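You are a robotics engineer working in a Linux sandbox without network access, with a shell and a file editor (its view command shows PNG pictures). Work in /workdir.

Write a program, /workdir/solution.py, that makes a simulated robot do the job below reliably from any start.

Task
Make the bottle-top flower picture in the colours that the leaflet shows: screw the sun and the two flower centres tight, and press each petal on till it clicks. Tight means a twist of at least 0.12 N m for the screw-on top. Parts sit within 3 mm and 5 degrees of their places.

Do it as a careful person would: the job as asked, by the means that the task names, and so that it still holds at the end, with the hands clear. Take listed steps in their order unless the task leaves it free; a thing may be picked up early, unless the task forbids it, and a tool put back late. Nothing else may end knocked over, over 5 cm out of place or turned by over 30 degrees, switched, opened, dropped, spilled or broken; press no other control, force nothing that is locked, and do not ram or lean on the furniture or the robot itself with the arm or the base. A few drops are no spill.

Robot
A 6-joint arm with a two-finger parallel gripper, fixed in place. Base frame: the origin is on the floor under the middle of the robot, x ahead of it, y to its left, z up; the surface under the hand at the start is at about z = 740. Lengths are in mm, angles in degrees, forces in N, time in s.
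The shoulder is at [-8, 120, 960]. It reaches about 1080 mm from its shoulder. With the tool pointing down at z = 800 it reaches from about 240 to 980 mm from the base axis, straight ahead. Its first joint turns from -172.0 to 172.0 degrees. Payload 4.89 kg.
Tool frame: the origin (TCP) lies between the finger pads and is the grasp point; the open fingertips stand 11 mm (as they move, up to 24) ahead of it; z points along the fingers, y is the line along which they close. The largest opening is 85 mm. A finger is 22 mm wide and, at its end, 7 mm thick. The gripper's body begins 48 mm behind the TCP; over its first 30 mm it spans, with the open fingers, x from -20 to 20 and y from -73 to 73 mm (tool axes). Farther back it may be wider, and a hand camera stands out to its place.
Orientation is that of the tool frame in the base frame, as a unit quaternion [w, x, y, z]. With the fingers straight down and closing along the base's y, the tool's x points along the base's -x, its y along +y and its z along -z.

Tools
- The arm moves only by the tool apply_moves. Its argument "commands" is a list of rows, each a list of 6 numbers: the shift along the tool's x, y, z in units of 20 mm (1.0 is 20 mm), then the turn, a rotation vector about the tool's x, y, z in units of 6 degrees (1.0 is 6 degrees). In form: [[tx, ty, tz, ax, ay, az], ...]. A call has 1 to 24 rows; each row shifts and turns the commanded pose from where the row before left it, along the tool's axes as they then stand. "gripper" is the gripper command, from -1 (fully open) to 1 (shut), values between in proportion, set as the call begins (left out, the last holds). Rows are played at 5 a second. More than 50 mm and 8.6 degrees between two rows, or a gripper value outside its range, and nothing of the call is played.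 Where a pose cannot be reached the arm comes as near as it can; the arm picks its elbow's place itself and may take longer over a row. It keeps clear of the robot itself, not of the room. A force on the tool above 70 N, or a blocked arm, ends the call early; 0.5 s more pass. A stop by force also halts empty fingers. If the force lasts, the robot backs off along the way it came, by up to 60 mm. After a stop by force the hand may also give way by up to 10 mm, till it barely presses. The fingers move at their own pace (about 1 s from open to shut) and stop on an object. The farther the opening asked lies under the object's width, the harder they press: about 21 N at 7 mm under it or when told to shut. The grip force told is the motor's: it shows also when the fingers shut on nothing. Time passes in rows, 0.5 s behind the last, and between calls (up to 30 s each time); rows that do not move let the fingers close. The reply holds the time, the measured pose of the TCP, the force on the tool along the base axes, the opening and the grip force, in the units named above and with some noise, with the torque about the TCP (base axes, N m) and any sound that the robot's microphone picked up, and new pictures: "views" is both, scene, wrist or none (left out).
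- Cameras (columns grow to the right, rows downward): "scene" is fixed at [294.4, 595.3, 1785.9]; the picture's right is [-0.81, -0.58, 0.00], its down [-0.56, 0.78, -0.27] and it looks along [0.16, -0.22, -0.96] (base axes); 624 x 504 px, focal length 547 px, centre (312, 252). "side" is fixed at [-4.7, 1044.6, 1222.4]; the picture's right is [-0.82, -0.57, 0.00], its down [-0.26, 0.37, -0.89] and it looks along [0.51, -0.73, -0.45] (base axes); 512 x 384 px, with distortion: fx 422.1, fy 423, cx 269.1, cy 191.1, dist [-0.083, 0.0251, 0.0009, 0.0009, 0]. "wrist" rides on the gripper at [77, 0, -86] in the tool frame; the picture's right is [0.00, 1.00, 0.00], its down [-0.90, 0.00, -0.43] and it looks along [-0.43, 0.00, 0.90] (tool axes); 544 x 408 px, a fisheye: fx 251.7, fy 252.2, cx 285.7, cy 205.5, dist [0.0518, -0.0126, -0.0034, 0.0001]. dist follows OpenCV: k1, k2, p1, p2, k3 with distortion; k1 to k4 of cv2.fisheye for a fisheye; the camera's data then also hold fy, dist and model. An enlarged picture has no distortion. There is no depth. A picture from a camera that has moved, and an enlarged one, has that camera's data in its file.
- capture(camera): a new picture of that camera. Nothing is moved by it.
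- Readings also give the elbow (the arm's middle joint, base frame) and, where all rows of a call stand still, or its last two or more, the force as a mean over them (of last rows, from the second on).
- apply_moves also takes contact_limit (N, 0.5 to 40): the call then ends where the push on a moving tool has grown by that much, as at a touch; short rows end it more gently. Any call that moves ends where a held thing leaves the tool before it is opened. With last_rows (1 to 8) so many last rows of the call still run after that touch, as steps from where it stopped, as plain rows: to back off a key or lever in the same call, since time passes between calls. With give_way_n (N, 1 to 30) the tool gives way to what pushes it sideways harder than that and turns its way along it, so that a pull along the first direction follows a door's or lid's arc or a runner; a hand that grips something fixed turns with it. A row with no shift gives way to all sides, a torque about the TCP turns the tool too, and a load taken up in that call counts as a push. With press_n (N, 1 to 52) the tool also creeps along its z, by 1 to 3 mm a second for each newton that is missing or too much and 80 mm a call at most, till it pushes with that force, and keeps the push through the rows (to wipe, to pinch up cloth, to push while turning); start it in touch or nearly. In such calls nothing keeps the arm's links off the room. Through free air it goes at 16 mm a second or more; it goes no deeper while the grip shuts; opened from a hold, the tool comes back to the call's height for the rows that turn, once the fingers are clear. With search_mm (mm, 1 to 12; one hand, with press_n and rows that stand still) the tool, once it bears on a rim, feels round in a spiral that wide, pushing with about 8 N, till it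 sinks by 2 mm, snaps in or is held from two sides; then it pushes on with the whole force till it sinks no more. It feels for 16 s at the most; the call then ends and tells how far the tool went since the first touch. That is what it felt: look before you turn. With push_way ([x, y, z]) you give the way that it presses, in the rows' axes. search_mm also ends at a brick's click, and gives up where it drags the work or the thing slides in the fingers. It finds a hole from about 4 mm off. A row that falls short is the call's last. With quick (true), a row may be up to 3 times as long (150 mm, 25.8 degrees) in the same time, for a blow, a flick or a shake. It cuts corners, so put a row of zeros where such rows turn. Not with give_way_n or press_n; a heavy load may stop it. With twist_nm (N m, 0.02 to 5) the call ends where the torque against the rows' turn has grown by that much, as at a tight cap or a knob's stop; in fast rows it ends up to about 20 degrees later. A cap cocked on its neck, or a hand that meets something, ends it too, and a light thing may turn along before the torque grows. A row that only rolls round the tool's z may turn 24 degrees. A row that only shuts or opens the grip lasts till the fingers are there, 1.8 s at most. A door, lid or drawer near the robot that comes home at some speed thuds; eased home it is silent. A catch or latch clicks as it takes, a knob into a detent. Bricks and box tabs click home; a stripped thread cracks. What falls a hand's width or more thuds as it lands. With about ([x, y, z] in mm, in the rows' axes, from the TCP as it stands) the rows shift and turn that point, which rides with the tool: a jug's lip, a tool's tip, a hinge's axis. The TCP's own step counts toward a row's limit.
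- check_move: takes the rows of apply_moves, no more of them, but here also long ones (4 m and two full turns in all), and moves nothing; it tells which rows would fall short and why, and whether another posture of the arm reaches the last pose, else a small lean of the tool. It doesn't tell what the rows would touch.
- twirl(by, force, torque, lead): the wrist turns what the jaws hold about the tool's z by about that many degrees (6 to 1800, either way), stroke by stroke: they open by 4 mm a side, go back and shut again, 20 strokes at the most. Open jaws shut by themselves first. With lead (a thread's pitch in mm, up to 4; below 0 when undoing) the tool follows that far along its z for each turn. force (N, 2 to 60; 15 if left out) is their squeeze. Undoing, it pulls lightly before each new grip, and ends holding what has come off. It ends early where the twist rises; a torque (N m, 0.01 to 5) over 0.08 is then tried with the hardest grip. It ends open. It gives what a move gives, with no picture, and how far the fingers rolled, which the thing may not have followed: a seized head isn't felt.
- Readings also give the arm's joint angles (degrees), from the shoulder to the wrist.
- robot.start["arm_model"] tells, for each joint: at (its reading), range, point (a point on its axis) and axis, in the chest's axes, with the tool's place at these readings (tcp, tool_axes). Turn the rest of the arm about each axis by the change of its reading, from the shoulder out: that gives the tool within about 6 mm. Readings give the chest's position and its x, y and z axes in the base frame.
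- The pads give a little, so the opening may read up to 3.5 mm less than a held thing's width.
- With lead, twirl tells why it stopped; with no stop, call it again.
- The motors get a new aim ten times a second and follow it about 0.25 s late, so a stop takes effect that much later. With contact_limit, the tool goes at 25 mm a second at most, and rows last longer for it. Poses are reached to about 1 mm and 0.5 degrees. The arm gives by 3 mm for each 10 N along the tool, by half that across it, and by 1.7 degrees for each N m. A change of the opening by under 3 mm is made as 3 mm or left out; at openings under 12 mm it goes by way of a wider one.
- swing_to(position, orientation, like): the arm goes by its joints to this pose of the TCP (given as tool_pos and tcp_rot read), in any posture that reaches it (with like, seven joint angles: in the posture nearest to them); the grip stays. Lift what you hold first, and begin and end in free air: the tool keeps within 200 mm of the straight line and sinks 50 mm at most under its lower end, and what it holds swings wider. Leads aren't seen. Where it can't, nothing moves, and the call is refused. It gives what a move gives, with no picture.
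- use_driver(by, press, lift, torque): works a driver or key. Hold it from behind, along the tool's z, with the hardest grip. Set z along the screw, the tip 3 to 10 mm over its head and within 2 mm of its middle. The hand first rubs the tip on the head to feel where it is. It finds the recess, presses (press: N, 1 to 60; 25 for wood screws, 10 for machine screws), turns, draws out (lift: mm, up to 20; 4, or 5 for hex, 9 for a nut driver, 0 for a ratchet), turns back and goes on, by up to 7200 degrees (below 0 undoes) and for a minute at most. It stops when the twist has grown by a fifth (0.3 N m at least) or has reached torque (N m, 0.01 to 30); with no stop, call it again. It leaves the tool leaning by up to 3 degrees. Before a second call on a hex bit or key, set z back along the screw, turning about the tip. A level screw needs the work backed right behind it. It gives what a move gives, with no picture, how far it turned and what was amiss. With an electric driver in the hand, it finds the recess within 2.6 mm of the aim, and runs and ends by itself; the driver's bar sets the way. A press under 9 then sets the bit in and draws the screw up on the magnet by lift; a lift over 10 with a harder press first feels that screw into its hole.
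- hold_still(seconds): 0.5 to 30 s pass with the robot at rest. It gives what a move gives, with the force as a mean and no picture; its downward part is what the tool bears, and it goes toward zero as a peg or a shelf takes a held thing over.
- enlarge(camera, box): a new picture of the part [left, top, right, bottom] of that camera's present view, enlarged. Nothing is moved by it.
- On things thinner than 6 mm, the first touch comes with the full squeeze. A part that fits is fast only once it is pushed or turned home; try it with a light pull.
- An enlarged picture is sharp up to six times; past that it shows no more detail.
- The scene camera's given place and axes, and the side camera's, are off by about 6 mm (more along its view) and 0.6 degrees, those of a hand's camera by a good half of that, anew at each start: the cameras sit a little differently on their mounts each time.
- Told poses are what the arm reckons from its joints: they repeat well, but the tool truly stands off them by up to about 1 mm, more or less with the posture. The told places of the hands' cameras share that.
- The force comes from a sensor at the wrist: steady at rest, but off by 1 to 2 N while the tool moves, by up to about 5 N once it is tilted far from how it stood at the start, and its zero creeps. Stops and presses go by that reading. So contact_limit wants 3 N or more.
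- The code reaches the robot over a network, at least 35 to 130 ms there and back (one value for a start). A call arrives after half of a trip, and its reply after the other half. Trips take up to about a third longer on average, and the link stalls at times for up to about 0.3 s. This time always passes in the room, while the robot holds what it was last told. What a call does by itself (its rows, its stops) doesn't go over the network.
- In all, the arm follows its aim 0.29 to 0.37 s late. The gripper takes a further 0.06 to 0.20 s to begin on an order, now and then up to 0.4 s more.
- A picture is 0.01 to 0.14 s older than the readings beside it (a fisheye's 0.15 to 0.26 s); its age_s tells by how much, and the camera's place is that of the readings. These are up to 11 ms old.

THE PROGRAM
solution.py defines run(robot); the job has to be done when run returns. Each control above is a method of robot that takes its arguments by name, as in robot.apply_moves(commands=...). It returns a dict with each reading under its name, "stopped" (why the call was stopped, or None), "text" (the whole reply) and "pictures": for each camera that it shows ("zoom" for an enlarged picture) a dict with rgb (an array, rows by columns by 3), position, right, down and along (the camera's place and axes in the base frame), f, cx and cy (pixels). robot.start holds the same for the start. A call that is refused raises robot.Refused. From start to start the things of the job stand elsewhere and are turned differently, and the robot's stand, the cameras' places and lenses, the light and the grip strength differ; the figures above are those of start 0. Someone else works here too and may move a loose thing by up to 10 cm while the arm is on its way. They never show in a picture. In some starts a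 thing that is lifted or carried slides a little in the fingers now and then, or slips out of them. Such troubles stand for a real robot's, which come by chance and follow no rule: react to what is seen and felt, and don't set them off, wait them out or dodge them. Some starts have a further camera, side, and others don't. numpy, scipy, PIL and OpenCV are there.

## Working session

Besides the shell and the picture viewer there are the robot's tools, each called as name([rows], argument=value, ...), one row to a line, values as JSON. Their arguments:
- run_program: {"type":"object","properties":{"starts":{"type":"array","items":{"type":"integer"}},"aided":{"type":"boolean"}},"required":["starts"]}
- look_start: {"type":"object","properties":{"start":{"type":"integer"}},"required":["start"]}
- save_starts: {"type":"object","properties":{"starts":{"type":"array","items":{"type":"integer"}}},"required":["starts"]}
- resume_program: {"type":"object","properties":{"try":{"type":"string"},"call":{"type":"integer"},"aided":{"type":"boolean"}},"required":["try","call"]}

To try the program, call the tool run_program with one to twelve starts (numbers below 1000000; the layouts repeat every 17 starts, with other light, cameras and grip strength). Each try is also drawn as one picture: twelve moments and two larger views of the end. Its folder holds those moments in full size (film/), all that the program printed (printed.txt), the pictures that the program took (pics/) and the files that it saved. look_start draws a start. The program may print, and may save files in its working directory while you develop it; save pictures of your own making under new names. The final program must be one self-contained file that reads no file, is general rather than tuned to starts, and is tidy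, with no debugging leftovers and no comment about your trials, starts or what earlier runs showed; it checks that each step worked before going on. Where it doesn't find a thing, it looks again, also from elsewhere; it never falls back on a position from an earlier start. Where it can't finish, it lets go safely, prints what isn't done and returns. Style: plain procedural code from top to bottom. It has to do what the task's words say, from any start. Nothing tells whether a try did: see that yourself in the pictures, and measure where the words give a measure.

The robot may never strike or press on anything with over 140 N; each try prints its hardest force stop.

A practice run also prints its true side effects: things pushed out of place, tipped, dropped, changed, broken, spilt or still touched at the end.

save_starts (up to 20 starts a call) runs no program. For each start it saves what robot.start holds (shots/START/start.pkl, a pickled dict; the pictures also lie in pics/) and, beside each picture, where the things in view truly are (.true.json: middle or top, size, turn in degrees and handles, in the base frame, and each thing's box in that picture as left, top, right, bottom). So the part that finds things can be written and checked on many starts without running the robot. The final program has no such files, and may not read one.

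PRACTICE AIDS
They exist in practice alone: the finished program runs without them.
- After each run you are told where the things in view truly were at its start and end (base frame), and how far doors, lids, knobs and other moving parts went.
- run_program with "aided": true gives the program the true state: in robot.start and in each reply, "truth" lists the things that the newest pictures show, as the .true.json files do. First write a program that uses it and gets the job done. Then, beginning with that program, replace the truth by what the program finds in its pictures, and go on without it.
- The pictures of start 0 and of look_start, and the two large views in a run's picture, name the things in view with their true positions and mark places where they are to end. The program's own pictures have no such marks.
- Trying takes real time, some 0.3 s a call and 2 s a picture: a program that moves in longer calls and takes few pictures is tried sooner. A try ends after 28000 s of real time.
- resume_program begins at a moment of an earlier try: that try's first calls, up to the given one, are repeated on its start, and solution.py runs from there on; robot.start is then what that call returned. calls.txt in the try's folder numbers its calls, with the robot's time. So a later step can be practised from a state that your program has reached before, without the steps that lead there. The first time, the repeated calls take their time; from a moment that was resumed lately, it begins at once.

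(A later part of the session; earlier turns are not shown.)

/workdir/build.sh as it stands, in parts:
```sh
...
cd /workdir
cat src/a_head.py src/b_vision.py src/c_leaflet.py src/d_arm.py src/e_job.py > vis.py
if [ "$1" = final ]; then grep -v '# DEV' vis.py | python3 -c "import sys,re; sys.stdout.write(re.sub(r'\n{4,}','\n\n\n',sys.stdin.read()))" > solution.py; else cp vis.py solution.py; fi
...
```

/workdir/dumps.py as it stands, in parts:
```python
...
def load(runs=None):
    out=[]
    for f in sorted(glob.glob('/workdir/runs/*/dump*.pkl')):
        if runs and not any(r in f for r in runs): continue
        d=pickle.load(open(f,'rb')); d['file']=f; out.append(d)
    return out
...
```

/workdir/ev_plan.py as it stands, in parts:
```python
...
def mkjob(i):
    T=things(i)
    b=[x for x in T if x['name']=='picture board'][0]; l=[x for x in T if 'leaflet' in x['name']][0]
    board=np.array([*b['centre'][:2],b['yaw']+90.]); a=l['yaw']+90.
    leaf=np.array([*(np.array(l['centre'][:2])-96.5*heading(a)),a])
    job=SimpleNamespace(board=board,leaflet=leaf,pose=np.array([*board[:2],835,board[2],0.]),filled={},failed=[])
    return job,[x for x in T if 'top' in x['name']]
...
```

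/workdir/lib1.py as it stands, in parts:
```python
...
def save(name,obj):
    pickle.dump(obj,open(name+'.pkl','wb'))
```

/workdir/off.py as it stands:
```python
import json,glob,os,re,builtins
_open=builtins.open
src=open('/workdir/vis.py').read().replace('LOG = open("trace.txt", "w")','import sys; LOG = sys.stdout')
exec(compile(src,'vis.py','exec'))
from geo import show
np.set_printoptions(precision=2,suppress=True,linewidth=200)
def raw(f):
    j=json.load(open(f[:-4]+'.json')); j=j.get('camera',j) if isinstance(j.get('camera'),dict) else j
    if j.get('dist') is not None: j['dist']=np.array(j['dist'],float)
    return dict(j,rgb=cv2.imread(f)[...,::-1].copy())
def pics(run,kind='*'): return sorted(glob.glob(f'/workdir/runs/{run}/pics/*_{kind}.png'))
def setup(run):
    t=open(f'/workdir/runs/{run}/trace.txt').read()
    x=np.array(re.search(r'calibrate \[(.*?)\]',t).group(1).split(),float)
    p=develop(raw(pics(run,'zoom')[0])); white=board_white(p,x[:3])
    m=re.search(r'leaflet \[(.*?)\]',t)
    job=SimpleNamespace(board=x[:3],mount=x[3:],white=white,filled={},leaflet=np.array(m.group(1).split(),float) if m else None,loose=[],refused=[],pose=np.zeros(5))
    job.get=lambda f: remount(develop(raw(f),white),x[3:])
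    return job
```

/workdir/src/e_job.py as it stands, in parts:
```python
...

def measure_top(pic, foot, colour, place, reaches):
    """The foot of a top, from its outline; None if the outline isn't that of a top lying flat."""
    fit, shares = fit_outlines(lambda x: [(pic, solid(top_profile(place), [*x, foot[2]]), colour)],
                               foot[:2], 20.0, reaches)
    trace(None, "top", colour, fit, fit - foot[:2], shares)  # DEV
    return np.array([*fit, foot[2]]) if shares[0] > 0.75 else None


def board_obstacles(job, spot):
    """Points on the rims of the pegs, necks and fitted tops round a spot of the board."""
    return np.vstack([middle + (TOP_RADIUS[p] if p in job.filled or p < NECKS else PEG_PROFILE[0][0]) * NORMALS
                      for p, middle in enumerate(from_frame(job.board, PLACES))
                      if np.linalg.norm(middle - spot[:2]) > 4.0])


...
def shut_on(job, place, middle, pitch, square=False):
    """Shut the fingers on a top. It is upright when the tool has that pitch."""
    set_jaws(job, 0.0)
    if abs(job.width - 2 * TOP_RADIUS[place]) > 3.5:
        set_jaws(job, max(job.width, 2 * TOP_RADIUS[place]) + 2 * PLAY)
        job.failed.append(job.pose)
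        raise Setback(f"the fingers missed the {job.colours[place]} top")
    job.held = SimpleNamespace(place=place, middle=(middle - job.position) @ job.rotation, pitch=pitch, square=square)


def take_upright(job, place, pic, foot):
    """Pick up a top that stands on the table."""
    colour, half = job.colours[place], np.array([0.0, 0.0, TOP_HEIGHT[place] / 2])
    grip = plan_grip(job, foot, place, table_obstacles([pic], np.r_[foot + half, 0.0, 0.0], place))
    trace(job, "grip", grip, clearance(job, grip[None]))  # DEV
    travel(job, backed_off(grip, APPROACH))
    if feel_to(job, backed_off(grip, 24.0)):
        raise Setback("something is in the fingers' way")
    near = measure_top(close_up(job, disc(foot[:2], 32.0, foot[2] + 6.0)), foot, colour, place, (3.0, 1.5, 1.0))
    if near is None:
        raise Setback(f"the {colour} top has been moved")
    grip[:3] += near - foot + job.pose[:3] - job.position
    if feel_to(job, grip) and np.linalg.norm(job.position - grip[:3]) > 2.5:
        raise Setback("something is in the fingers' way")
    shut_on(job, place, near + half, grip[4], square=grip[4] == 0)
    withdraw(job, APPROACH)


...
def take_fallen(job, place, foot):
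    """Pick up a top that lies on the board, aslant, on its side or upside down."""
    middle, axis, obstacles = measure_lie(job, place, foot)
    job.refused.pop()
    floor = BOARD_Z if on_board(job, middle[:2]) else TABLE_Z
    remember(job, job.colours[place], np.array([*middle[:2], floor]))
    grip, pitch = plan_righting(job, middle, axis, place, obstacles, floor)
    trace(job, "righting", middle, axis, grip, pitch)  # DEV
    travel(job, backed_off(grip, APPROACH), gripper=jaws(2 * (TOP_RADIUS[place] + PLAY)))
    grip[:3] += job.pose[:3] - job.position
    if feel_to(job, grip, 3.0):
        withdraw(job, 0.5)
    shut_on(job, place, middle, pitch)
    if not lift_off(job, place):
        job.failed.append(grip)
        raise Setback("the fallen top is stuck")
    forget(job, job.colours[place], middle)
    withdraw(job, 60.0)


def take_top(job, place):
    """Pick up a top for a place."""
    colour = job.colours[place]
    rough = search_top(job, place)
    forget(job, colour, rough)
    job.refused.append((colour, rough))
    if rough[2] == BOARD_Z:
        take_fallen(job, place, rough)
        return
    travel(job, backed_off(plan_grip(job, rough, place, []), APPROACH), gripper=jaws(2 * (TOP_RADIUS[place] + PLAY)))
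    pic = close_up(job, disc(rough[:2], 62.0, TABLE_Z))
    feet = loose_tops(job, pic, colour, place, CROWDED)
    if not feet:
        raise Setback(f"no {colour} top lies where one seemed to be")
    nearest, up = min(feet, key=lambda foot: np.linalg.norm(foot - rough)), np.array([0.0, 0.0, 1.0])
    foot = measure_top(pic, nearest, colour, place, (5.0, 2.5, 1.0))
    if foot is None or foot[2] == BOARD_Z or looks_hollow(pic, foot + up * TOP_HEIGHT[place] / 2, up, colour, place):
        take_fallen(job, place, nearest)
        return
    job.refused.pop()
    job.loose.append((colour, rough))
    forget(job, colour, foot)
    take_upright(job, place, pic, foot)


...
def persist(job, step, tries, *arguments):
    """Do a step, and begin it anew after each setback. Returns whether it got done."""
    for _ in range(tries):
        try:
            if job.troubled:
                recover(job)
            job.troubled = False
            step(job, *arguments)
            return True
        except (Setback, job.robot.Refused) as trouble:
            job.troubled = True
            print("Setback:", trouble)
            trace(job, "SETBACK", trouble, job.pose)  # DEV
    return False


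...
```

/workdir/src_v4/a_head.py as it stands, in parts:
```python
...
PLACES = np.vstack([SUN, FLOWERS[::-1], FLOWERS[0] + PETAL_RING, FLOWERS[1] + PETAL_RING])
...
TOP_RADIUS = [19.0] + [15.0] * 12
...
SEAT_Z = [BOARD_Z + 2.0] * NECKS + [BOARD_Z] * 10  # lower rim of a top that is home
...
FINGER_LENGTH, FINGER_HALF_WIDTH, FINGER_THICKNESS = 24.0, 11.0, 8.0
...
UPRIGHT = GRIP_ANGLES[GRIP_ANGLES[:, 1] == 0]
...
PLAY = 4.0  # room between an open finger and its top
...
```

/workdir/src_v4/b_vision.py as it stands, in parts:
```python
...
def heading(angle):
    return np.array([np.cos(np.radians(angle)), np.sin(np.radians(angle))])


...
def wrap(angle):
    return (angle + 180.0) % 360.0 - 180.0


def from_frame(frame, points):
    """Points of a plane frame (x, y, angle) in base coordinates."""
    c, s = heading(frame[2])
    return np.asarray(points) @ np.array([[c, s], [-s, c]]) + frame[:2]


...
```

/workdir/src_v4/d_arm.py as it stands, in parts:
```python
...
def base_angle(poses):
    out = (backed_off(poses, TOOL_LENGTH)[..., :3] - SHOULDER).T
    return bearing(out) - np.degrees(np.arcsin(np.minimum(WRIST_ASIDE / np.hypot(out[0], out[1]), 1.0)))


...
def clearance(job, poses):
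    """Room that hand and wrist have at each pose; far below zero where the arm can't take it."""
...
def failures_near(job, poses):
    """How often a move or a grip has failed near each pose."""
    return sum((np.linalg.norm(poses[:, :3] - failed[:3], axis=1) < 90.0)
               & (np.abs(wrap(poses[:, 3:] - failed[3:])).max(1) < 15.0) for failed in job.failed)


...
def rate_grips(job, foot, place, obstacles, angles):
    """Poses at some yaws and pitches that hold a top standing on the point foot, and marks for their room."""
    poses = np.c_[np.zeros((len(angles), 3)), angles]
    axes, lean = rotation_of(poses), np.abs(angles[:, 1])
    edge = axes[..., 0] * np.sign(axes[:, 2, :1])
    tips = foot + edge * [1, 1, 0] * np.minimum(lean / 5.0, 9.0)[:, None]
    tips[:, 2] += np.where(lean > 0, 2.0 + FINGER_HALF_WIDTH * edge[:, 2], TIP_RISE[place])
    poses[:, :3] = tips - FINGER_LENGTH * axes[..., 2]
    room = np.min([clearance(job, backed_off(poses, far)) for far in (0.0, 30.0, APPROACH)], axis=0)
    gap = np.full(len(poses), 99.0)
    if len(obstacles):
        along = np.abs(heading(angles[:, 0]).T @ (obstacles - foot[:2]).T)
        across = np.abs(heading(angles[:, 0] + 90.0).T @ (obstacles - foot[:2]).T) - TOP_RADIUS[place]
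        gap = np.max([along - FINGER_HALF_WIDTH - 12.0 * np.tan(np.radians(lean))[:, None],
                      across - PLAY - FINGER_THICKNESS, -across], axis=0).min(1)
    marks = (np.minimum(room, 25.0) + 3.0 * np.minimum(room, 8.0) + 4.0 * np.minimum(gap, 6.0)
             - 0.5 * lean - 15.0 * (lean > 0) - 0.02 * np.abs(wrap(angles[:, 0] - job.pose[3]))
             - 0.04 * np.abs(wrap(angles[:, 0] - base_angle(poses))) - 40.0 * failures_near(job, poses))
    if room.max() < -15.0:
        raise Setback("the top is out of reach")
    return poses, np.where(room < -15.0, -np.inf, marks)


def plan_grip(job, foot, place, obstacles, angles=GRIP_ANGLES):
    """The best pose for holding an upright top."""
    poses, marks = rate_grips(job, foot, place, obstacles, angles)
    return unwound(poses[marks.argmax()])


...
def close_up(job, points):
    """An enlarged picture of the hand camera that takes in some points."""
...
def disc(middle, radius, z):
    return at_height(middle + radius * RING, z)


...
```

run_program(starts=[39,40,45,51,52,53,54,55,56,57,58,59])

```text
start 39: the program ran to its end; ended at 568 s after 282 calls; force stops 0; side effects: none; picture: runs/026_start39/film.png
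truly, at the start (base frame, mm): screw-on top middle [719.0, 567.0, 747.0], turned -135.0 degrees; screw-on top middle [536.0, 85.0, 747.0], turned -38.0 degrees; screw-on top middle [894.0, 23.0, 747.0], turned -70.0 degrees; press-on top middle [484.0, 299.0, 746.0], turned 64.0 degrees; press-on top middle [730.0, -9.0, 746.0], turned 130.0 degrees; press-on top middle [431.0, 297.0, 746.0], turned -94.0 degrees; press-on top middle [473.0, 358.0, 746.0], turned -17.0 degrees; press-on top middle [667.0, 15.0, 746.0], turned 117.0 degrees; press-on top middle [612.0, 538.0, 746.0], turned 27.0 degrees; press-on top middle [691.0, 88.0, 746.0], turned 7.0 degrees; press-on top middle [475.0, 87.0, 746.0], turned -104.0 degrees; press-on top middle [390.0, 460.0, 746.0], turned 21.0 degrees; press-on top middle [534.0, 603.0, 746.0], turned 68.0 degrees; picture board middle [648.0, 300.0, 757.0], turned -90.0 degrees
truly, at the end (base frame, mm): screw-on top middle [668.0, 393.0, 770.0], turned 37.0 degrees; screw-on top middle [634.0, 259.0, 770.0], turned -164.0 degrees; screw-on top middle [713.0, 170.0, 770.0], turned 70.0 degrees; press-on top middle [634.0, 369.0, 766.0], turned 60.0 degrees; press-on top middle [681.0, 353.0, 766.0], turned 109.0 degrees; press-on top middle [635.0, 419.0, 766.0], turned -116.0 degrees; press-on top middle [710.0, 393.0, 766.0], turned -24.0 degrees; press-on top middle [682.0, 433.0, 766.0], turned 163.0 degrees; press-on top middle [676.0, 258.0, 766.0], turned 5.0 degrees; press-on top middle [648.0, 299.0, 766.0], turned 43.0 degrees; press-on top middle [601.0, 284.0, 766.0], turned -95.0 degrees; press-on top middle [600.0, 235.0, 766.0], turned -7.0 degrees; press-on top middle [647.0, 219.0, 766.0], turned 94.0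 degrees; picture board middle [647.0, 299.0, 757.0], turned -91.0 degrees; flower picture leaflet middle [917.0, 300.0, 873.0], turned -90.0 degrees
The leaflet shows: orange, white, yellow, purple, pink, purple, purple, pink, red, blue, red, red, blue
Setback: the purple top has been moved
Done: all tops are fitted.

start 40: the program ran to its end; ended at 632 s after 320 calls; force stops 0; side effects: none; picture: runs/026_start40/film.png
truly, at the start (base frame, mm): screw-on top middle [644.0, 594.0, 747.0], turned -170.0 degrees; screw-on top middle [716.0, -12.0, 747.0], turned 7.0 degrees; screw-on top middle [414.0, 157.0, 747.0], turned 2.0 degrees; press-on top middle [793.0, 513.0, 746.0], turned -39.0 degrees; press-on top middle [740.0, -64.0, 746.0], turned -113.0 degrees; press-on top middle [500.0, 586.0, 746.0], turned 147.0 degrees; press-on top middle [532.0, 506.0, 746.0], turned -49.0 degrees; press-on top middle [563.0, -21.0, 746.0], turned 46.0 degrees; press-on top middle [428.0, 421.0, 746.0], turned 2.0 degrees; press-on top middle [646.0, -43.0, 746.0], turned -162.0 degrees; press-on top middle [452.0, -106.0, 746.0], turned -45.0 degrees; press-on top middle [322.0, 520.0, 746.0], turned 50.0 degrees; press-on top middle [375.0, 273.0, 746.0], turned -96.0 degrees; picture board middle [598.0, 250.0, 757.0], turned -90.0 degrees; flower picture leaflet middle [850.0, 248.0, 873.0], turned -91.0 degrees
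truly, at the end (base frame, mm): screw-on top middle [618.0, 346.0, 770.0], turned -2.0 degrees; screw-on top middle [586.0, 211.0, 770.0], turned -136.0 degrees; screw-on top middle [666.0, 123.0, 770.0], turned -178.0 degrees; press-on top middle [584.0, 321.0, 766.0], turned -58.0 degrees; press-on top middle [631.0, 306.0, 766.0], turned -131.0 degrees; press-on top middle [584.0, 370.0, 766.0], turned 108.0 degrees; press-on top middle [660.0, 346.0, 766.0], turned -64.0 degrees; press-on top middle [631.0, 386.0, 766.0], turned 101.0 degrees; press-on top middle [628.0, 211.0, 766.0], turned -18.0 degrees; press-on top middle [599.0, 171.0, 766.0], turned -177.0 degrees; press-on top middle [552.0, 236.0, 766.0], turned -9.0 degrees; press-on top middle [552.0, 186.0, 766.0], turned 7.0 degrees; press-on top middle [599.0, 251.0, 766.0], turned -12.0 degrees; picture board middle [598.0, 251.0, 757.0], turned -90.0 degrees; flower picture leaflet middle [850.0, 248.0, 873.0], turned -91.0 degrees
The leaflet shows: orange, white, yellow, purple, pink, purple, purple, pink, red, blue, red, red, blue
Setback: the top has slid in the fingers
Setback: the purple top has been moved
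Setback: the top has slipped out of the fingers
Done: all tops are fitted.

start 45: the program ran to its end; ended at 569 s after 270 calls; force stops 0; side effects: none; picture: runs/026_start45/film.png
truly, at the start (base frame, mm): screw-on top middle [884.0, 71.0, 747.0], turned -68.0 degrees; screw-on top middle [641.0, -431.0, 747.0], turned 26.0 degrees; screw-on top middle [823.0, -475.0, 747.0], turned 66.0 degrees; press-on top middle [935.0, 128.0, 746.0], turned 63.0 degrees; press-on top middle [595.0, -522.0, 746.0], turned 50.0 degrees; press-on top middle [466.0, -207.0, 746.0], turned -43.0 degrees; press-on top middle [527.0, 55.0, 746.0], turned 76.0 degrees; press-on top middle [694.0, -502.0, 746.0], turned -69.0 degrees; press-on top middle [721.0, 192.0, 746.0], turned -43.0 degrees; press-on top middle [708.0, -593.0, 746.0], turned -108.0 degrees; press-on top middle [515.0, -319.0, 746.0], turned 35.0 degrees; press-on top middle [724.0, 80.0, 746.0], turned -139.0 degrees; press-on top middle [616.0, 14.0, 746.0], turned 122.0 degrees; picture board middle [698.0, -200.0, 757.0], turned -90.0 degrees
truly, at the end (base frame, mm): screw-on top middle [718.0, -104.0, 770.0], turned 102.0 degrees; screw-on top middle [686.0, -239.0, 770.0], turned -117.0 degrees; screw-on top middle [766.0, -327.0, 770.0], turned -111.0 degrees; press-on top middle [684.0, -129.0, 766.0], turned 60.0 degrees; press-on top middle [731.0, -144.0, 766.0], turned 71.0 degrees; press-on top middle [760.0, -104.0, 766.0], turned -88.0 degrees; press-on top middle [684.0, -80.0, 766.0], turned 69.0 degrees; press-on top middle [730.0, -64.0, 766.0], turned -89.0 degrees; press-on top middle [652.0, -264.0, 766.0], turned -49.0 degrees; press-on top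 middle [699.0, -279.0, 766.0], turned -93.0 degrees; press-on top middle [728.0, -239.0, 766.0], turned 53.0 degrees; press-on top middle [652.0, -215.0, 766.0], turned -168.0 degrees; press-on top middle [699.0, -200.0, 766.0], turned 65.0 degrees; picture board middle [698.0, -199.0, 757.0], turned -90.0 degrees; flower picture leaflet middle [973.0, -215.0, 873.0], turned -93.0 degrees
The leaflet shows: orange, white, yellow, purple, pink, purple, purple, pink, red, blue, red, red, blue
Done: all tops are fitted.

start 51: the program ran to its end; ended at 667 s after 325 calls; force stops 0; side effects: none; picture: runs/026_start51/film.png
truly, at the start (base frame, mm): screw-on top middle [426.0, 464.0, 747.0], turned -129.0 degrees; screw-on top middle [679.0, 110.0, 747.0], turned -82.0 degrees; screw-on top middle [601.0, -73.0, 747.0], turned -69.0 degrees; press-on top middle [706.0, 591.0, 746.0], turned -96.0 degrees; press-on top middle [533.0, 126.0, 746.0], turned 108.0 degrees; press-on top middle [654.0, 637.0, 746.0], turned -175.0 degrees; press-on top middle [393.0, 550.0, 746.0], turned -69.0 degrees; press-on top middle [625.0, 78.0, 746.0], turned -167.0 degrees; press-on top middle [759.0, 636.0, 746.0], turned 19.0 degrees; press-on top middle [407.0, 184.0, 746.0], turned 14.0 degrees; press-on top middle [475.0, 63.0, 746.0], turned -1.0 degrees; press-on top middle [329.0, 681.0, 746.0], turned -138.0 degrees; press-on top middle [405.0, 661.0, 746.0], turned 83.0 degrees; picture board middle [598.0, 350.0, 757.0], turned -90.0 degrees
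truly, at the end (base frame, mm): screw-on top middle [618.0, 445.0, 770.0], turned -63.0 degrees; screw-on top middle [586.0, 310.0, 770.0], turned 77.0 degrees; screw-on top middle [666.0, 222.0, 770.0], turned 143.0 degrees; press-on top middle [660.0, 445.0, 766.0], turned -70.0 degrees; press-on top middle [631.0, 485.0, 766.0], turned 141.0 degrees; press-on top middle [584.0, 420.0, 766.0], turned -172.0 degrees; press-on top middle [584.0, 470.0, 766.0], turned -110.0 degrees; press-on top middle [631.0, 405.0, 766.0], turned 166.0 degrees; press-on top middle [552.0, 335.0, 766.0], turned -14.0 degrees; press-on top middle [599.0, 270.0, 766.0], turned -32.0 degrees; press-on top middle [628.0, 310.0, 766.0], turned 26.0 degrees; press-on top middle [552.0, 285.0, 766.0], turned 177.0 degrees; press-on top middle [599.0, 350.0, 766.0], turned 65.0 degrees; picture board middle [598.0, 350.0, 757.0], turned -90.0 degrees; flower picture leaflet middle [849.0, 368.0, 873.0], turned -87.0 degrees
The leaflet shows: orange, white, yellow, purple, pink, purple, purple, pink, red, blue, red, red, blue
Setback: the top has slipped out of the fingers
Setback: the blue top has been moved
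Done: all tops are fitted.

start 52: the program ran to its end; ended at 555 s after 282 calls; force stops 0; side effects: none; picture: runs/026_start52/film.png
truly, at the start (base frame, mm): screw-on top middle [638.0, 517.0, 747.0], turned -101.0 degrees; screw-on top middle [503.0, 93.0, 747.0], turned -1.0 degrees; screw-on top middle [848.0, 52.0, 747.0], turned 93.0 degrees; press-on top middle [540.0, 188.0, 746.0], turned 87.0 degrees; press-on top middle [633.0, -79.0, 746.0], turned -165.0 degrees; press-on top middle [749.0, 509.0, 746.0], turned 72.0 degrees; press-on top middle [714.0, 572.0, 746.0], turned -118.0 degrees; press-on top middle [792.0, -42.0, 746.0], turned -120.0 degrees; press-on top middle [484.0, 442.0, 746.0], turned -161.0 degrees; press-on top middle [476.0, -54.0, 746.0], turned -140.0 degrees; press-on top middle [907.0, -43.0, 746.0], turned 34.0 degrees; press-on top middle [521.0, 322.0, 746.0], turned 115.0 degrees; press-on top middle [807.0, 462.0, 746.0], turned -60.0 degrees; picture board middle [698.0, 250.0, 757.0], turned -90.0 degrees
truly, at the end (base frame, mm): screw-on top middle [716.0, 345.0, 770.0], turned 75.0 degrees; screw-on top middle [684.0, 211.0, 770.0], turned 171.0 degrees; screw-on top middle [763.0, 122.0, 770.0], turned -82.0 degrees; press-on top middle [758.0, 345.0, 766.0], turned 96.0 degrees; press-on top middle [729.0, 305.0, 766.0], turned -177.0 degrees; press-on top middle [683.0, 370.0, 766.0], turned 48.0 degrees; press-on top middle [682.0, 321.0, 766.0], turned -139.0 degrees; press-on top middle [730.0, 385.0, 766.0], turned -75.0 degrees; press-on top middle [650.0, 235.0, 766.0], turned 178.0 degrees; press-on top middle [696.0, 170.0, 766.0], turned -148.0 degrees;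 press-on top middle [650.0, 186.0, 766.0], turned 48.0 degrees; press-on top middle [726.0, 210.0, 766.0], turned 100.0 degrees; press-on top middle [697.0, 250.0, 766.0], turned -48.0 degrees; picture board middle [696.0, 250.0, 757.0], turned -90.0 degrees; flower picture leaflet middle [971.0, 309.0, 873.0], turned -92.0 degrees
The leaflet shows: orange, white, yellow, purple, pink, purple, purple, pink, red, blue, red, red, blue
Setback: the top has slid in the fingers
Done: all tops are fitted.

start 53: the program ran to its end; ended at 621 s after 311 calls; force stops 0; side effects: none; picture: runs/026_start53/film.png
truly, at the start (base frame, mm): screw-on top middle [708.0, 638.0, 747.0], turned 1.0 degrees; screw-on top middle [493.0, 313.0, 747.0], turned 139.0 degrees; screw-on top middle [512.0, -12.0, 747.0], turned 96.0 degrees; press-on top middle [471.0, 601.0, 746.0], turned -103.0 degrees; press-on top middle [776.0, -45.0, 746.0], turned 178.0 degrees; press-on top middle [780.0, 667.0, 746.0], turned -144.0 degrees; press-on top middle [524.0, 399.0, 746.0], turned -149.0 degrees; press-on top middle [737.0, 51.0, 746.0], turned -131.0 degrees; press-on top middle [808.0, 599.0, 746.0], turned -161.0 degrees; press-on top middle [900.0, 40.0, 746.0], turned 5.0 degrees; press-on top middle [596.0, 37.0, 746.0], turned -50.0 degrees; press-on top middle [632.0, 614.0, 746.0], turned -65.0 degrees; press-on top middle [539.0, 453.0, 746.0], turned -103.0 degrees
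truly, at the end (base frame, mm): screw-on top middle [718.0, 445.0, 770.0], turned -179.0 degrees; screw-on top middle [681.0, 311.0, 770.0], turned -39.0 degrees; screw-on top middle [758.0, 221.0, 770.0], turned -56.0 degrees; press-on top middle [683.0, 422.0, 766.0], turned -109.0 degrees; press-on top middle [730.0, 405.0, 766.0], turned 133.0 degrees; press-on top middle [685.0, 471.0, 766.0], turned 171.0 degrees; press-on top middle [760.0, 444.0, 766.0], turned -152.0 degrees; press-on top middle [732.0, 485.0, 766.0], turned -105.0 degrees; press-on top middle [648.0, 337.0, 766.0], turned 158.0 degrees; press-on top middle [693.0, 271.0, 766.0], turned -25.0 degrees; press-on top middle [647.0, 288.0, 766.0], turned -32.0 degrees; press-on top middle [723.0, 310.0, 766.0], turned -86.0 degrees; press-on top middle [696.0, 351.0, 766.0], turned -104.0 degrees; picture board middle [695.0, 351.0, 757.0], turned -92.0 degrees; flower picture leaflet middle [979.0, 345.0, 873.0], turned -91.0 degrees
The leaflet shows: orange, white, yellow, purple, pink, purple, purple, pink, red, blue, red, red, blue
Setback: the top has slid in the fingers
Done: all tops are fitted.

start 54: the program ran to its end; ended at 867 s after 480 calls; force stops 0; side effects: none; picture: runs/026_start54/film.png
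truly, at the start (base frame, mm): screw-on top middle [438.0, 347.0, 747.0], turned -91.0 degrees; screw-on top middle [742.0, 93.0, 747.0], turned -179.0 degrees; screw-on top middle [864.0, 42.0, 747.0], turned 147.0 degrees; press-on top middle [662.0, 714.0, 746.0], turned 149.0 degrees; press-on top middle [693.0, -3.0, 746.0], turned -58.0 degrees; press-on top middle [588.0, 717.0, 746.0], turned 35.0 degrees; press-on top middle [419.0, 509.0, 746.0], turned -94.0 degrees; press-on top middle [390.0, 208.0, 746.0], turned -131.0 degrees; press-on top middle [384.0, 385.0, 746.0], turned -78.0 degrees; press-on top middle [580.0, 110.0, 746.0], turned 50.0 degrees; press-on top middle [547.0, 49.0, 746.0], turned -100.0 degrees; press-on top middle [583.0, 578.0, 746.0], turned -157.0 degrees; press-on top middle [455.0, 632.0, 746.0], turned -125.0 degrees; picture board middle [598.0, 350.0, 757.0], turned -90.0 degrees; spindle gear middle [528.0, 760.0, 769.0], turned -90.0 degrees
truly, at the end (base frame, mm): screw-on top middle [618.0, 444.0, 770.0], turned 86.0 degrees; screw-on top middle [586.0, 309.0, 770.0], turned -22.0 degrees; screw-on top middle [665.0, 220.0, 770.0], turned 6.0 degrees; press-on top middle [585.0, 469.0, 766.0], turned 104.0 degrees; press-on top middle [631.0, 404.0, 766.0], turned -78.0 degrees; press-on top middle [584.0, 419.0, 766.0], turned 41.0 degrees; press-on top middle [660.0, 443.0, 766.0], turned -109.0 degrees; press-on top middle [632.0, 484.0, 766.0], turned -106.0 degrees; press-on top middle [628.0, 309.0, 766.0], turned 127.0 degrees; press-on top middle [599.0, 349.0, 766.0], turned 86.0 degrees; press-on top middle [552.0, 334.0, 766.0], turned -88.0 degrees; press-on top middle [557.0, 544.0, 746.0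], turned -159.0 degrees; press-on top middle [598.0, 269.0, 766.0], turned -103.0 degrees; picture board middle [598.0, 349.0, 757.0], turned -90.0 degrees; flower picture leaflet middle [852.0, 344.0, 873.0], turned -91.0 degrees
The leaflet shows: orange, white, yellow, purple, pink, purple, purple, pink, red, blue, red, red, blue
Setback: the purple top has been moved
Setback: the top has slipped out of the fingers
Setback: the top has slipped out of the fingers
Setback: the red top has been moved
Setback: no red top lies where one seemed to be
Setback: the red top has been moved
Setback: the red top has been moved
Setback: the red top has been moved
Setback: the red top has been moved
Setback: the red top has been moved
Setback: the red top has been moved
Setback: the red top has been moved
Setback: the red top has been moved
Setback: the red top has been moved
Setback: the red top has been moved
Setback: no red top lies where one seemed to be
Setback: the red top has been moved
Setback: the red top has been moved
Setback: the red top has been moved
Setback: the red top has been moved
Setback: the red top has been moved
Setback: the red top has been moved
Setback: the red top has been moved
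Setback: the red top has been moved
Not done: the red top of a right petal.

start 55: the program ran to its end; ended at 646 s after 296 calls; force stops 0; side effects: none; picture: runs/026_start55/film.png
truly, at the start (base frame, mm): screw-on top middle [488.0, 637.0, 747.0], turned -21.0 degrees; screw-on top middle [875.0, 52.0, 747.0], turned 96.0 degrees; screw-on top middle [683.0, 97.0, 747.0], turned 9.0 degrees; press-on top middle [428.0, 437.0, 746.0], turned 112.0 degrees; press-on top middle [585.0, 21.0, 746.0], turned 91.0 degrees; press-on top middle [728.0, 608.0, 746.0], turned -176.0 degrees; press-on top middle [496.0, 570.0, 746.0], turned 49.0 degrees; press-on top middle [605.0, 81.0, 746.0], turned -20.0 degrees; press-on top middle [570.0, 578.0, 746.0], turned 166.0 degrees; press-on top middle [698.0, -68.0, 746.0], turned 13.0 degrees; press-on top middle [721.0, 14.0, 746.0], turned 121.0 degrees; press-on top middle [600.0, 641.0, 746.0], turned 32.0 degrees; press-on top middle [888.0, 609.0, 746.0], turned -22.0 degrees; picture board middle [648.0, 350.0, 757.0], turned -90.0 degrees
truly, at the end (base frame, mm): screw-on top middle [673.0, 445.0, 770.0], turned 137.0 degrees; screw-on top middle [634.0, 312.0, 770.0], turned -37.0 degrees; screw-on top middle [709.0, 220.0, 770.0], turned -158.0 degrees; press-on top middle [715.0, 443.0, 766.0], turned 100.0 degrees; press-on top middle [684.0, 404.0, 766.0], turned 67.0 degrees; press-on top middle [638.0, 422.0, 766.0], turned -173.0 degrees; press-on top middle [640.0, 471.0, 766.0], turned 7.0 degrees; press-on top middle [688.0, 484.0, 766.0], turned 16.0 degrees; press-on top middle [676.0, 310.0, 766.0], turned 142.0 degrees; press-on top middle [649.0,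 351.0, 766.0], turned 61.0 degrees; press-on top middle [598.0, 289.0, 766.0], turned 143.0 degrees; press-on top middle [601.0, 338.0, 766.0], turned -8.0 degrees; press-on top middle [645.0, 271.0, 766.0], turned 5.0 degrees; picture board middle [648.0, 351.0, 757.0], turned -93.0 degrees; flower picture leaflet middle [913.0, 344.0, 873.0], turned -86.0 degrees
The leaflet shows: orange, white, yellow, purple, pink, purple, purple, pink, red, blue, red, red, blue
Setback: the top is out of reach
Done: all tops are fitted.

start 56: the program ran to its end; ended at 574 s after 273 calls; force stops 0; side effects: none; picture: runs/026_start56/film.png
truly, at the start (base frame, mm): screw-on top middle [719.0, 567.0, 747.0], turned -135.0 degrees; screw-on top middle [536.0, 85.0, 747.0], turned -38.0 degrees; screw-on top middle [894.0, 23.0, 747.0], turned -70.0 degrees; press-on top middle [484.0, 299.0, 746.0], turned 64.0 degrees; press-on top middle [730.0, -9.0, 746.0], turned 130.0 degrees; press-on top middle [431.0, 297.0, 746.0], turned -94.0 degrees; press-on top middle [473.0, 358.0, 746.0], turned -17.0 degrees; press-on top middle [667.0, 15.0, 746.0], turned 117.0 degrees; press-on top middle [612.0, 538.0, 746.0], turned 27.0 degrees; press-on top middle [691.0, 88.0, 746.0], turned 7.0 degrees; press-on top middle [475.0, 87.0, 746.0], turned -104.0 degrees; press-on top middle [390.0, 460.0, 746.0], turned 21.0 degrees; press-on top middle [534.0, 603.0, 746.0], turned 68.0 degrees
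truly, at the end (base frame, mm): screw-on top middle [668.0, 395.0, 770.0], turned 34.0 degrees; screw-on top middle [635.0, 261.0, 770.0], turned -128.0 degrees; screw-on top middle [714.0, 172.0, 769.0], turned 65.0 degrees; press-on top middle [710.0, 395.0, 766.0], turned 67.0 degrees; press-on top middle [681.0, 355.0, 766.0], turned 108.0 degrees; press-on top middle [634.0, 371.0, 766.0], turned -103.0 degrees; press-on top middle [634.0, 420.0, 766.0], turned -42.0 degrees; press-on top middle [681.0, 435.0, 766.0], turned 161.0 degrees; press-on top middle [677.0, 260.0, 766.0], turned 5.0 degrees; press-on top middle [648.0, 301.0, 766.0], turned 43.0 degrees; press-on top middle [601.0, 286.0, 766.0], turned -95.0 degrees; press-on top middle [601.0, 236.0, 766.0], turned -6.0 degrees; press-on top middle [647.0, 221.0, 766.0], turned 25.0 degrees; picture board middle [647.0, 301.0, 757.0], turned -90.0 degrees; flower picture leaflet middle [917.0, 300.0, 873.0], turned -90.0 degrees
The leaflet shows: orange, white, yellow, purple, pink, purple, purple, pink, red, blue, red, red, blue
Setback: the blue top has been moved
Done: all tops are fitted.

start 57: the program ran to its end; ended at 572 s after 270 calls; force stops 0; side effects: none; picture: runs/026_start57/film.png
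truly, at the start (base frame, mm): screw-on top middle [644.0, 594.0, 747.0], turned -170.0 degrees; screw-on top middle [716.0, -12.0, 747.0], turned 7.0 degrees; screw-on top middle [414.0, 157.0, 747.0], turned 2.0 degrees; press-on top middle [793.0, 513.0, 746.0], turned -39.0 degrees; press-on top middle [740.0, -64.0, 746.0], turned -113.0 degrees; press-on top middle [501.0, 586.0, 746.0], turned 147.0 degrees; press-on top middle [533.0, 506.0, 746.0], turned -49.0 degrees; press-on top middle [563.0, -21.0, 746.0], turned 46.0 degrees; press-on top middle [428.0, 421.0, 746.0], turned 2.0 degrees; press-on top middle [646.0, -43.0, 746.0], turned -162.0 degrees; press-on top middle [451.0, -106.0, 746.0], turned -45.0 degrees; press-on top middle [322.0, 520.0, 746.0], turned 50.0 degrees; press-on top middle [375.0, 273.0, 746.0], turned -96.0 degrees
truly, at the end (base frame, mm): screw-on top middle [619.0, 344.0, 770.0], turned -2.0 degrees; screw-on top middle [586.0, 209.0, 770.0], turned -138.0 degrees; screw-on top middle [666.0, 121.0, 770.0], turned -175.0 degrees; press-on top middle [585.0, 369.0, 766.0], turned -108.0 degrees; press-on top middle [631.0, 304.0, 766.0], turned -132.0 degrees; press-on top middle [584.0, 320.0, 766.0], turned 144.0 degrees; press-on top middle [661.0, 344.0, 766.0], turned -64.0 degrees; press-on top middle [632.0, 384.0, 766.0], turned 98.0 degrees; press-on top middle [628.0, 209.0, 766.0], turned -22.0 degrees; press-on top middle [599.0, 169.0, 766.0], turned 180.0 degrees; press-on top middle [552.0, 185.0, 766.0], turned -5.0 degrees; press-on top middle [552.0, 234.0, 766.0], turned 5.0 degrees; press-on top middle [599.0, 249.0, 766.0], turned -12.0 degrees; picture board middle [598.0, 249.0, 757.0],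 turned -90.0 degrees; flower picture leaflet middle [850.0, 248.0, 873.0], turned -91.0 degrees
The leaflet shows: orange, white, yellow, purple, pink, purple, purple, pink, red, blue, red, red, blue
Done: all tops are fitted.

start 58: the program ran to its end; ended at 562 s after 284 calls; force stops 0; side effects: none; picture: runs/026_start58/film.png
truly, at the start (base frame, mm): screw-on top middle [755.0, 509.0, 747.0], turned 109.0 degrees; screw-on top middle [306.0, 179.0, 747.0], turned 30.0 degrees; screw-on top middle [754.0, -77.0, 747.0], turned -122.0 degrees; press-on top middle [560.0, 616.0, 746.0], turned -170.0 degrees; press-on top middle [568.0, 66.0, 746.0], turned -133.0 degrees; press-on top middle [611.0, 700.0, 746.0], turned -7.0 degrees; press-on top middle [677.0, 535.0, 746.0], turned -95.0 degrees; press-on top middle [623.0, -10.0, 746.0], turned 172.0 degrees; press-on top middle [789.0, 656.0, 746.0], turned -83.0 degrees; press-on top middle [639.0, 80.0, 746.0], turned -155.0 degrees; press-on top middle [515.0, -104.0, 746.0], turned -159.0 degrees; press-on top middle [480.0, 527.0, 746.0], turned -17.0 degrees; press-on top middle [625.0, 539.0, 746.0], turned 155.0 degrees; picture board middle [598.0, 300.0, 757.0], turned -90.0 degrees; flower picture leaflet middle [850.0, 246.0, 873.0], turned -98.0 degrees
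truly, at the end (base frame, mm): screw-on top middle [617.0, 394.0, 770.0], turned -54.0 degrees; screw-on top middle [585.0, 260.0, 770.0], turned -140.0 degrees; screw-on top middle [664.0, 171.0, 770.0], turned 85.0 degrees; press-on top middle [583.0, 419.0, 766.0], turned 151.0 degrees; press-on top middle [630.0, 434.0, 766.0], turned -96.0 degrees; press-on top middle [583.0, 370.0, 766.0], turned -10.0 degrees; press-on top middle [659.0, 394.0, 766.0], turned -101.0 degrees; press-on top middle [630.0, 354.0, 766.0], turned 154.0 degrees; press-on top middle [551.0, 284.0, 766.0], turned -122.0 degrees; press-on top middle [598.0, 300.0, 766.0], turned -116.0 degrees; press-on top middle [551.0, 235.0, 766.0], turned -118.0 degrees; press-on top middle [627.0, 259.0, 766.0], turned -44.0 degrees; press-on top middle [597.0, 220.0, 766.0], turned 89.0 degrees; picture board middle [597.0, 300.0, 757.0], turned -90.0 degrees; flower picture leaflet middle [850.0, 246.0, 873.0], turned -98.0 degrees
The leaflet shows: orange, white, yellow, purple, pink, purple, purple, pink, red, blue, red, red, blue
Done: all tops are fitted.

start 59: the program ran to its end; ended at 606 s after 296 calls; force stops 0; side effects: none; picture: runs/026_start59/film.png
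truly, at the start (base frame, mm): screw-on top middle [599.0, 709.0, 747.0], turned 0.0 degrees; screw-on top middle [444.0, 133.0, 747.0], turned -162.0 degrees; screw-on top middle [671.0, 120.0, 747.0], turned 100.0 degrees; press-on top middle [512.0, 712.0, 746.0], turned -114.0 degrees; press-on top middle [399.0, 318.0, 746.0], turned 99.0 degrees; press-on top middle [809.0, 708.0, 746.0], turned -61.0 degrees; press-on top middle [426.0, 591.0, 746.0], turned 20.0 degrees; press-on top middle [698.0, 184.0, 746.0], turned -11.0 degrees; press-on top middle [369.0, 591.0, 746.0], turned -175.0 degrees; press-on top middle [509.0, 179.0, 746.0], turned 78.0 degrees; press-on top middle [607.0, 92.0, 746.0], turned -119.0 degrees; press-on top middle [426.0, 399.0, 746.0], turned -165.0 degrees; press-on top middle [434.0, 511.0, 746.0], turned 94.0 degrees
truly, at the end (base frame, mm): screw-on top middle [619.0, 494.0, 770.0], turned -161.0 degrees; screw-on top middle [584.0, 359.0, 770.0], turned 29.0 degrees; screw-on top middle [662.0, 270.0, 770.0], turned -63.0 degrees; press-on top middle [585.0, 519.0, 766.0], turned -159.0 degrees; press-on top middle [632.0, 533.0, 766.0], turned 105.0 degrees; press-on top middle [584.0, 470.0, 766.0], turned 32.0 degrees; press-on top middle [661.0, 493.0, 766.0], turned 2.0 degrees; press-on top middle [631.0, 454.0, 766.0], turned 52.0 degrees; press-on top middle [550.0, 385.0, 766.0], turned 137.0 degrees; press-on top middle [596.0, 319.0, 766.0], turned 39.0 degrees; press-on top middle [549.0, 336.0, 766.0], turned -101.0 degrees; press-on top middle [626.0, 359.0, 766.0], turned -178.0 degrees; press-on top middle [598.0, 399.0, 766.0], turned 85.0 degrees; picture board middle [597.0, 399.0, 757.0],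 turned -91.0 degrees; flower picture leaflet middle [877.0, 349.0, 873.0], turned -91.0 degrees
The leaflet shows: orange, white, yellow, purple, pink, purple, purple, pink, red, blue, red, red, blue
Setback: the top has slipped out of the fingers
Done: all tops are fitted.
```

```bash
cd /workdir && grep -n -A22 -m1 "== place 11" runs/026_start54/trace.txt | cut -c1-140; grep -B3 -A3 "out of reach" runs/026_start55/trace.txt | cut -c1-140; python3 - <<'E'
from off import *
F=sorted(pics('026_start54','zoom'),key=lambda f:int(os.path.basename(f).split('_')[0]))
print([os.path.basename(f) for f in F[-8:]])
ims=[cv2.resize(raw(f)['rgb'],(400,400)) for f in F[-3:-1]]
cv2.imwrite('my/ud.png',np.hstack(ims)[...,::-1])
E
```

```text
175:   == place 11
176-   SETBACK no red top lies where one seemed to be [530.15 754.1  847.    48.     0.  ]
177-   top red [556.51 542.58] [-0.01 -0.36] [0.83]
178-   dip 0.0814559
179-   grip [556.51 542.58 767.    81.     0.  ] [20.]
180-   top red [556.6  543.53] [0.09 0.95] [0.73]
181-   SETBACK the red top has been moved [556.51 542.58 791.    81.     0.  ]
182-   top red [556.89 542.94] [ 0.11 -0.53] [0.83]
183-   dip 0.0919534
184-   grip [556.89 542.94 767.    81.     0.  ] [20.]
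185-   top red [556.66 543.5 ] [-0.24  0.56] [0.69]
186-   SETBACK the red top has been moved [556.89 542.94 791.    81.     0.  ]
187-   top red [556.92 543.03] [ 0.12 -0.48] [0.83]
188-   dip 0.09708965
189-   grip [556.92 543.03 767.    81.     0.  ] [20.]
190-   top red [556.69 543.36] [-0.23  0.33] [0.69]
191-   SETBACK the red top has been moved [556.92 543.03 791.    81.     0.  ]
192-   top red [557.03 542.76] [ 0.12 -0.53] [0.85]
193-   dip 0.08566761
194-   grip [557.03 542.76 767.    81.     0.  ] [20.]
195-   top red [556.54 543.47] [-0.5   0.71] [0.69]
196-   SETBACK the red top has been moved [557.03 542.76 791.    81.     0.  ]
197-   top red [556.86 542.98] [-0.02 -0.29] [0.83]
   . 101.7 [717.1, 220.3, 801.5] [0.0, -0.2, 1.3] 0.0   stopped in row 5: touch
   face 777.5
   == place 1
   SETBACK the top is out of reach [717.26 220.3  841.5   -1.72   0.23]
   top white [875.86  50.76] [-0.16  0.26] [1.]
   dip 0.02259767
   grip [875.86  50.76 771.   -27.     0.  ] [25.69]
['491_zoom.png', '495_zoom.png', '498_zoom.png', '502_zoom.png', '505_zoom.png', '510_zoom.png', '513_zoom.png', '517_zoom.png']
```

View /workdir/my/ud.png

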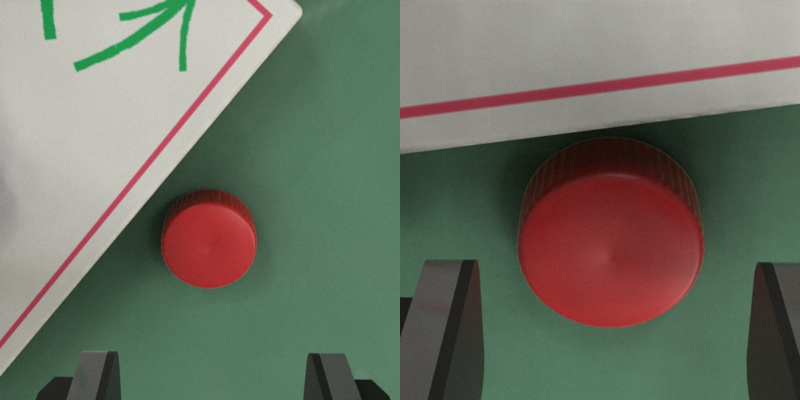

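```bash
cd /workdir && cat > ev_seat.py <<'E'
from ev_plan import *
out=[]
for i in range(17):
    job,tops=mkjob(i); job.colours=['x']*13
    for place in range(13):
        foot=np.array([*from_frame(job.board,PLACES[place]),SEAT_Z[place]])
        ob=board_obstacles(job,foot); job.failed=[]; row=[]
        for k in range(4):
            g=plan_grip(job,foot,place,ob,UPRIGHT)
            along=np.abs(heading(g[3])@(ob-foot[:2]).T); across=np.abs(heading(g[3]+90)@(ob-foot[:2]).T)-TOP_RADIUS[place]
            gap=np.max([along-FINGER_HALF_WIDTH,across-PLAY-FINGER_THICKNESS,-across],axis=0).min()
            row+=[g[3],gap,clearance(job,g[None])[0]]; job.failed.append(g)
        out.append(row); job.filled[place]='x'
R=np.array(out)
for k in range(4): print('try',k,'min gap %.1f min room %.1f'%(R[:,3*k+1].min(),R[:,3*k+2].min()),'changed',(np.abs(R[:,3*k]-R[:,0])>1).mean().round(2))
np.save('my/seat_%s.npy'%sys.argv[1],R)
E
python3 ev_seat.py old
python3 - <<'E'
def sub(f,a,b):
    s=open(f).read(); assert s.count(a)==1,(f,a,s.count(a)); open(f,'w').write(s.replace(a,b))
V='src/b_vision.py'; D='src/d_arm.py'; J='src/e_job.py'; H='src/a_head.py'
sub(D,'''    marks = (np.minimum(room, 25.0) + 3.0 * np.minimum(room, 8.0) + 4.0 * np.minimum(gap, 6.0)
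             - 0.5 * lean - 15.0 * (lean > 0) - 0.02 * np.abs(wrap(angles[:, 0] - job.pose[3]))
             - 0.04 * np.abs(wrap(angles[:, 0] - base_angle(poses))) - 40.0 * failures_near(job, poses))''','''    marks = (np.minimum(room, 25.0) + 3.0 * np.minimum(room, 8.0)
             + 4.0 * np.minimum(gap, 6.0) + 4.0 * np.minimum(gap, 0.0)
             - 0.5 * lean - 15.0 * (lean > 0) - 0.02 * np.abs(wrap(angles[:, 0] - job.pose[3]))
             - 0.04 * np.abs(wrap(angles[:, 0] - base_angle(poses))) - 20.0 * failures_near(job, poses))''')
sub(D,'"""How often a move or a grip has failed near each pose."""','"""How often the present step has had a setback near each pose."""')
sub(J,'''        job.failed.append(job.pose)
''','')
sub(J,'''        job.failed.append(grip)
''','')
sub(J,'''    """Do a step, and begin it anew after each setback. Returns whether it got done."""
''','''    """Do a step, and begin it anew after each setback. Returns whether it got done."""
    job.failed = []
''')
sub(J,'''            job.troubled = True
''','''            job.troubled = True
            job.failed.append(job.pose)
''')
sub(J,'''def measure_top(pic, foot, colour, place, reaches):
    """The foot of a top, from its outline; None if the outline isn't that of a top lying flat."""''','''def measure_top(pic, foot, colour, place, reaches, least):
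    """The foot of a top, from its outline; None if less than that share of it fits a top lying flat."""''')
sub(J,'if shares[0] > 0.75 else None','if shares[0] > least else None')
sub(J,'''    near = measure_top(close_up(job, disc(foot[:2], 32.0, foot[2] + 6.0)), foot, colour, place, (3.0, 1.5, 1.0))
''','''    near = measure_top(close_up(job, disc(foot[:2], 32.0, foot[2] + 6.0)), foot, colour, place, (3.0, 1.5, 1.0), 0.5)
''')
sub(J,'(5.0, 2.5, 1.0))','(5.0, 2.5, 1.0), 0.75)')
E
./build.sh; python3 ev_seat.py new; python3 -c "
import numpy as np
a,b=np.load('/workdir/my/seat_old.npy'),np.load('/workdir/my/seat_new.npy'); print('first yaws changed',(a[:,0]!=b[:,0]).sum())"
cat runs/02[056]_start*/trace.txt | python3 -c "
import sys,re,collections
c=collections.Counter(); h=collections.Counter(); prev=''
for l in sys.stdin:
    w=l.split()
    if w and w[0]=='top' and prev=='grip': c[round(float(re.findall(r'\[([\d.]+)\]',l)[-1]),1)]+=1
    if w and w[0]=='hold': h[round(float(re.findall(r'\[([\d.]+)\]',l)[-1]),1)]+=1
    if w and w[0]!='.': prev=w[0]
print('near',sorted(c.items())); print('hold',sorted(h.items()))"
```

```text
try 0 min gap 2.6 min room 40.0 changed 0.0
try 1 min gap 2.6 min room 40.0 changed 1.0
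try 2 min gap 2.5 min room 40.0 changed 1.0
try 3 min gap 2.5 min room 40.0 changed 1.0
try 0 min gap 2.6 min room 40.0 changed 0.0
try 1 min gap 2.6 min room 40.0 changed 1.0
try 2 min gap 2.5 min room 40.0 changed 1.0
try 3 min gap 2.5 min room 40.0 changed 1.0
first yaws changed 0
near [(0.0, 11), (0.4, 2), (0.5, 4), (0.6, 10), (0.7, 19), (0.8, 12), (0.9, 3), (1.0, 470)]
hold [(0.2, 1), (0.6, 1), (0.8, 18), (0.9, 32), (1.0, 366)]
```

```bash
cd /workdir && for d in runs/02[056]_start*; do grep -A1 "^   grip" $d/trace.txt | grep "^   top" | grep -E "\[0\.[1-8][0-9]*\]$" | sed "s|^|$(basename $d)|" ; done | awk '{k=$1 $3; if(c[k]++<100) print $1,$3,$NF}' | sort | uniq -c | awk '{printf "%s %s %s x%s; ",$2,$3,$4,$1}'; echo; cat runs/02[056]_start*/trace.txt | grep -B1 "^   dip" | grep "^   top" | awk '{print $NF}' | sort | uniq -c | awk '{printf "%s x%s; ",$2,$1}'
```

```text
020_start39 orange [0.44] x2; 020_start39 orange [0.52] x2; 020_start39 orange [0.56] x3; 020_start39 orange [0.58] x1; 020_start39 orange [0.5] x1; 020_start40 purple [0.54] x1; 020_start40 purple [0.56] x1; 020_start40 purple [0.58] x4; 020_start40 purple [0.6] x1; 020_start45 pink [0.73] x1; 020_start45 pink [0.75] x6; 020_start45 pink [0.77] x2; 020_start45 pink [0.79] x2; 025_start6 purple [0.83] x1; 026_start54 red [0.65] x3; 026_start54 red [0.67] x1; 026_start54 red [0.69] x7; 026_start54 red [0.71] x5; 026_start54 red [0.73] x2; 026_start54 red [0.75] x1; 
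[0.77] x1; [0.79] x1; [0.81] x2; [0.83] x11; [0.85] x4; [0.88] x1; [0.94] x1; [0.96] x2; [0.98] x1; [1.] x310; 
```

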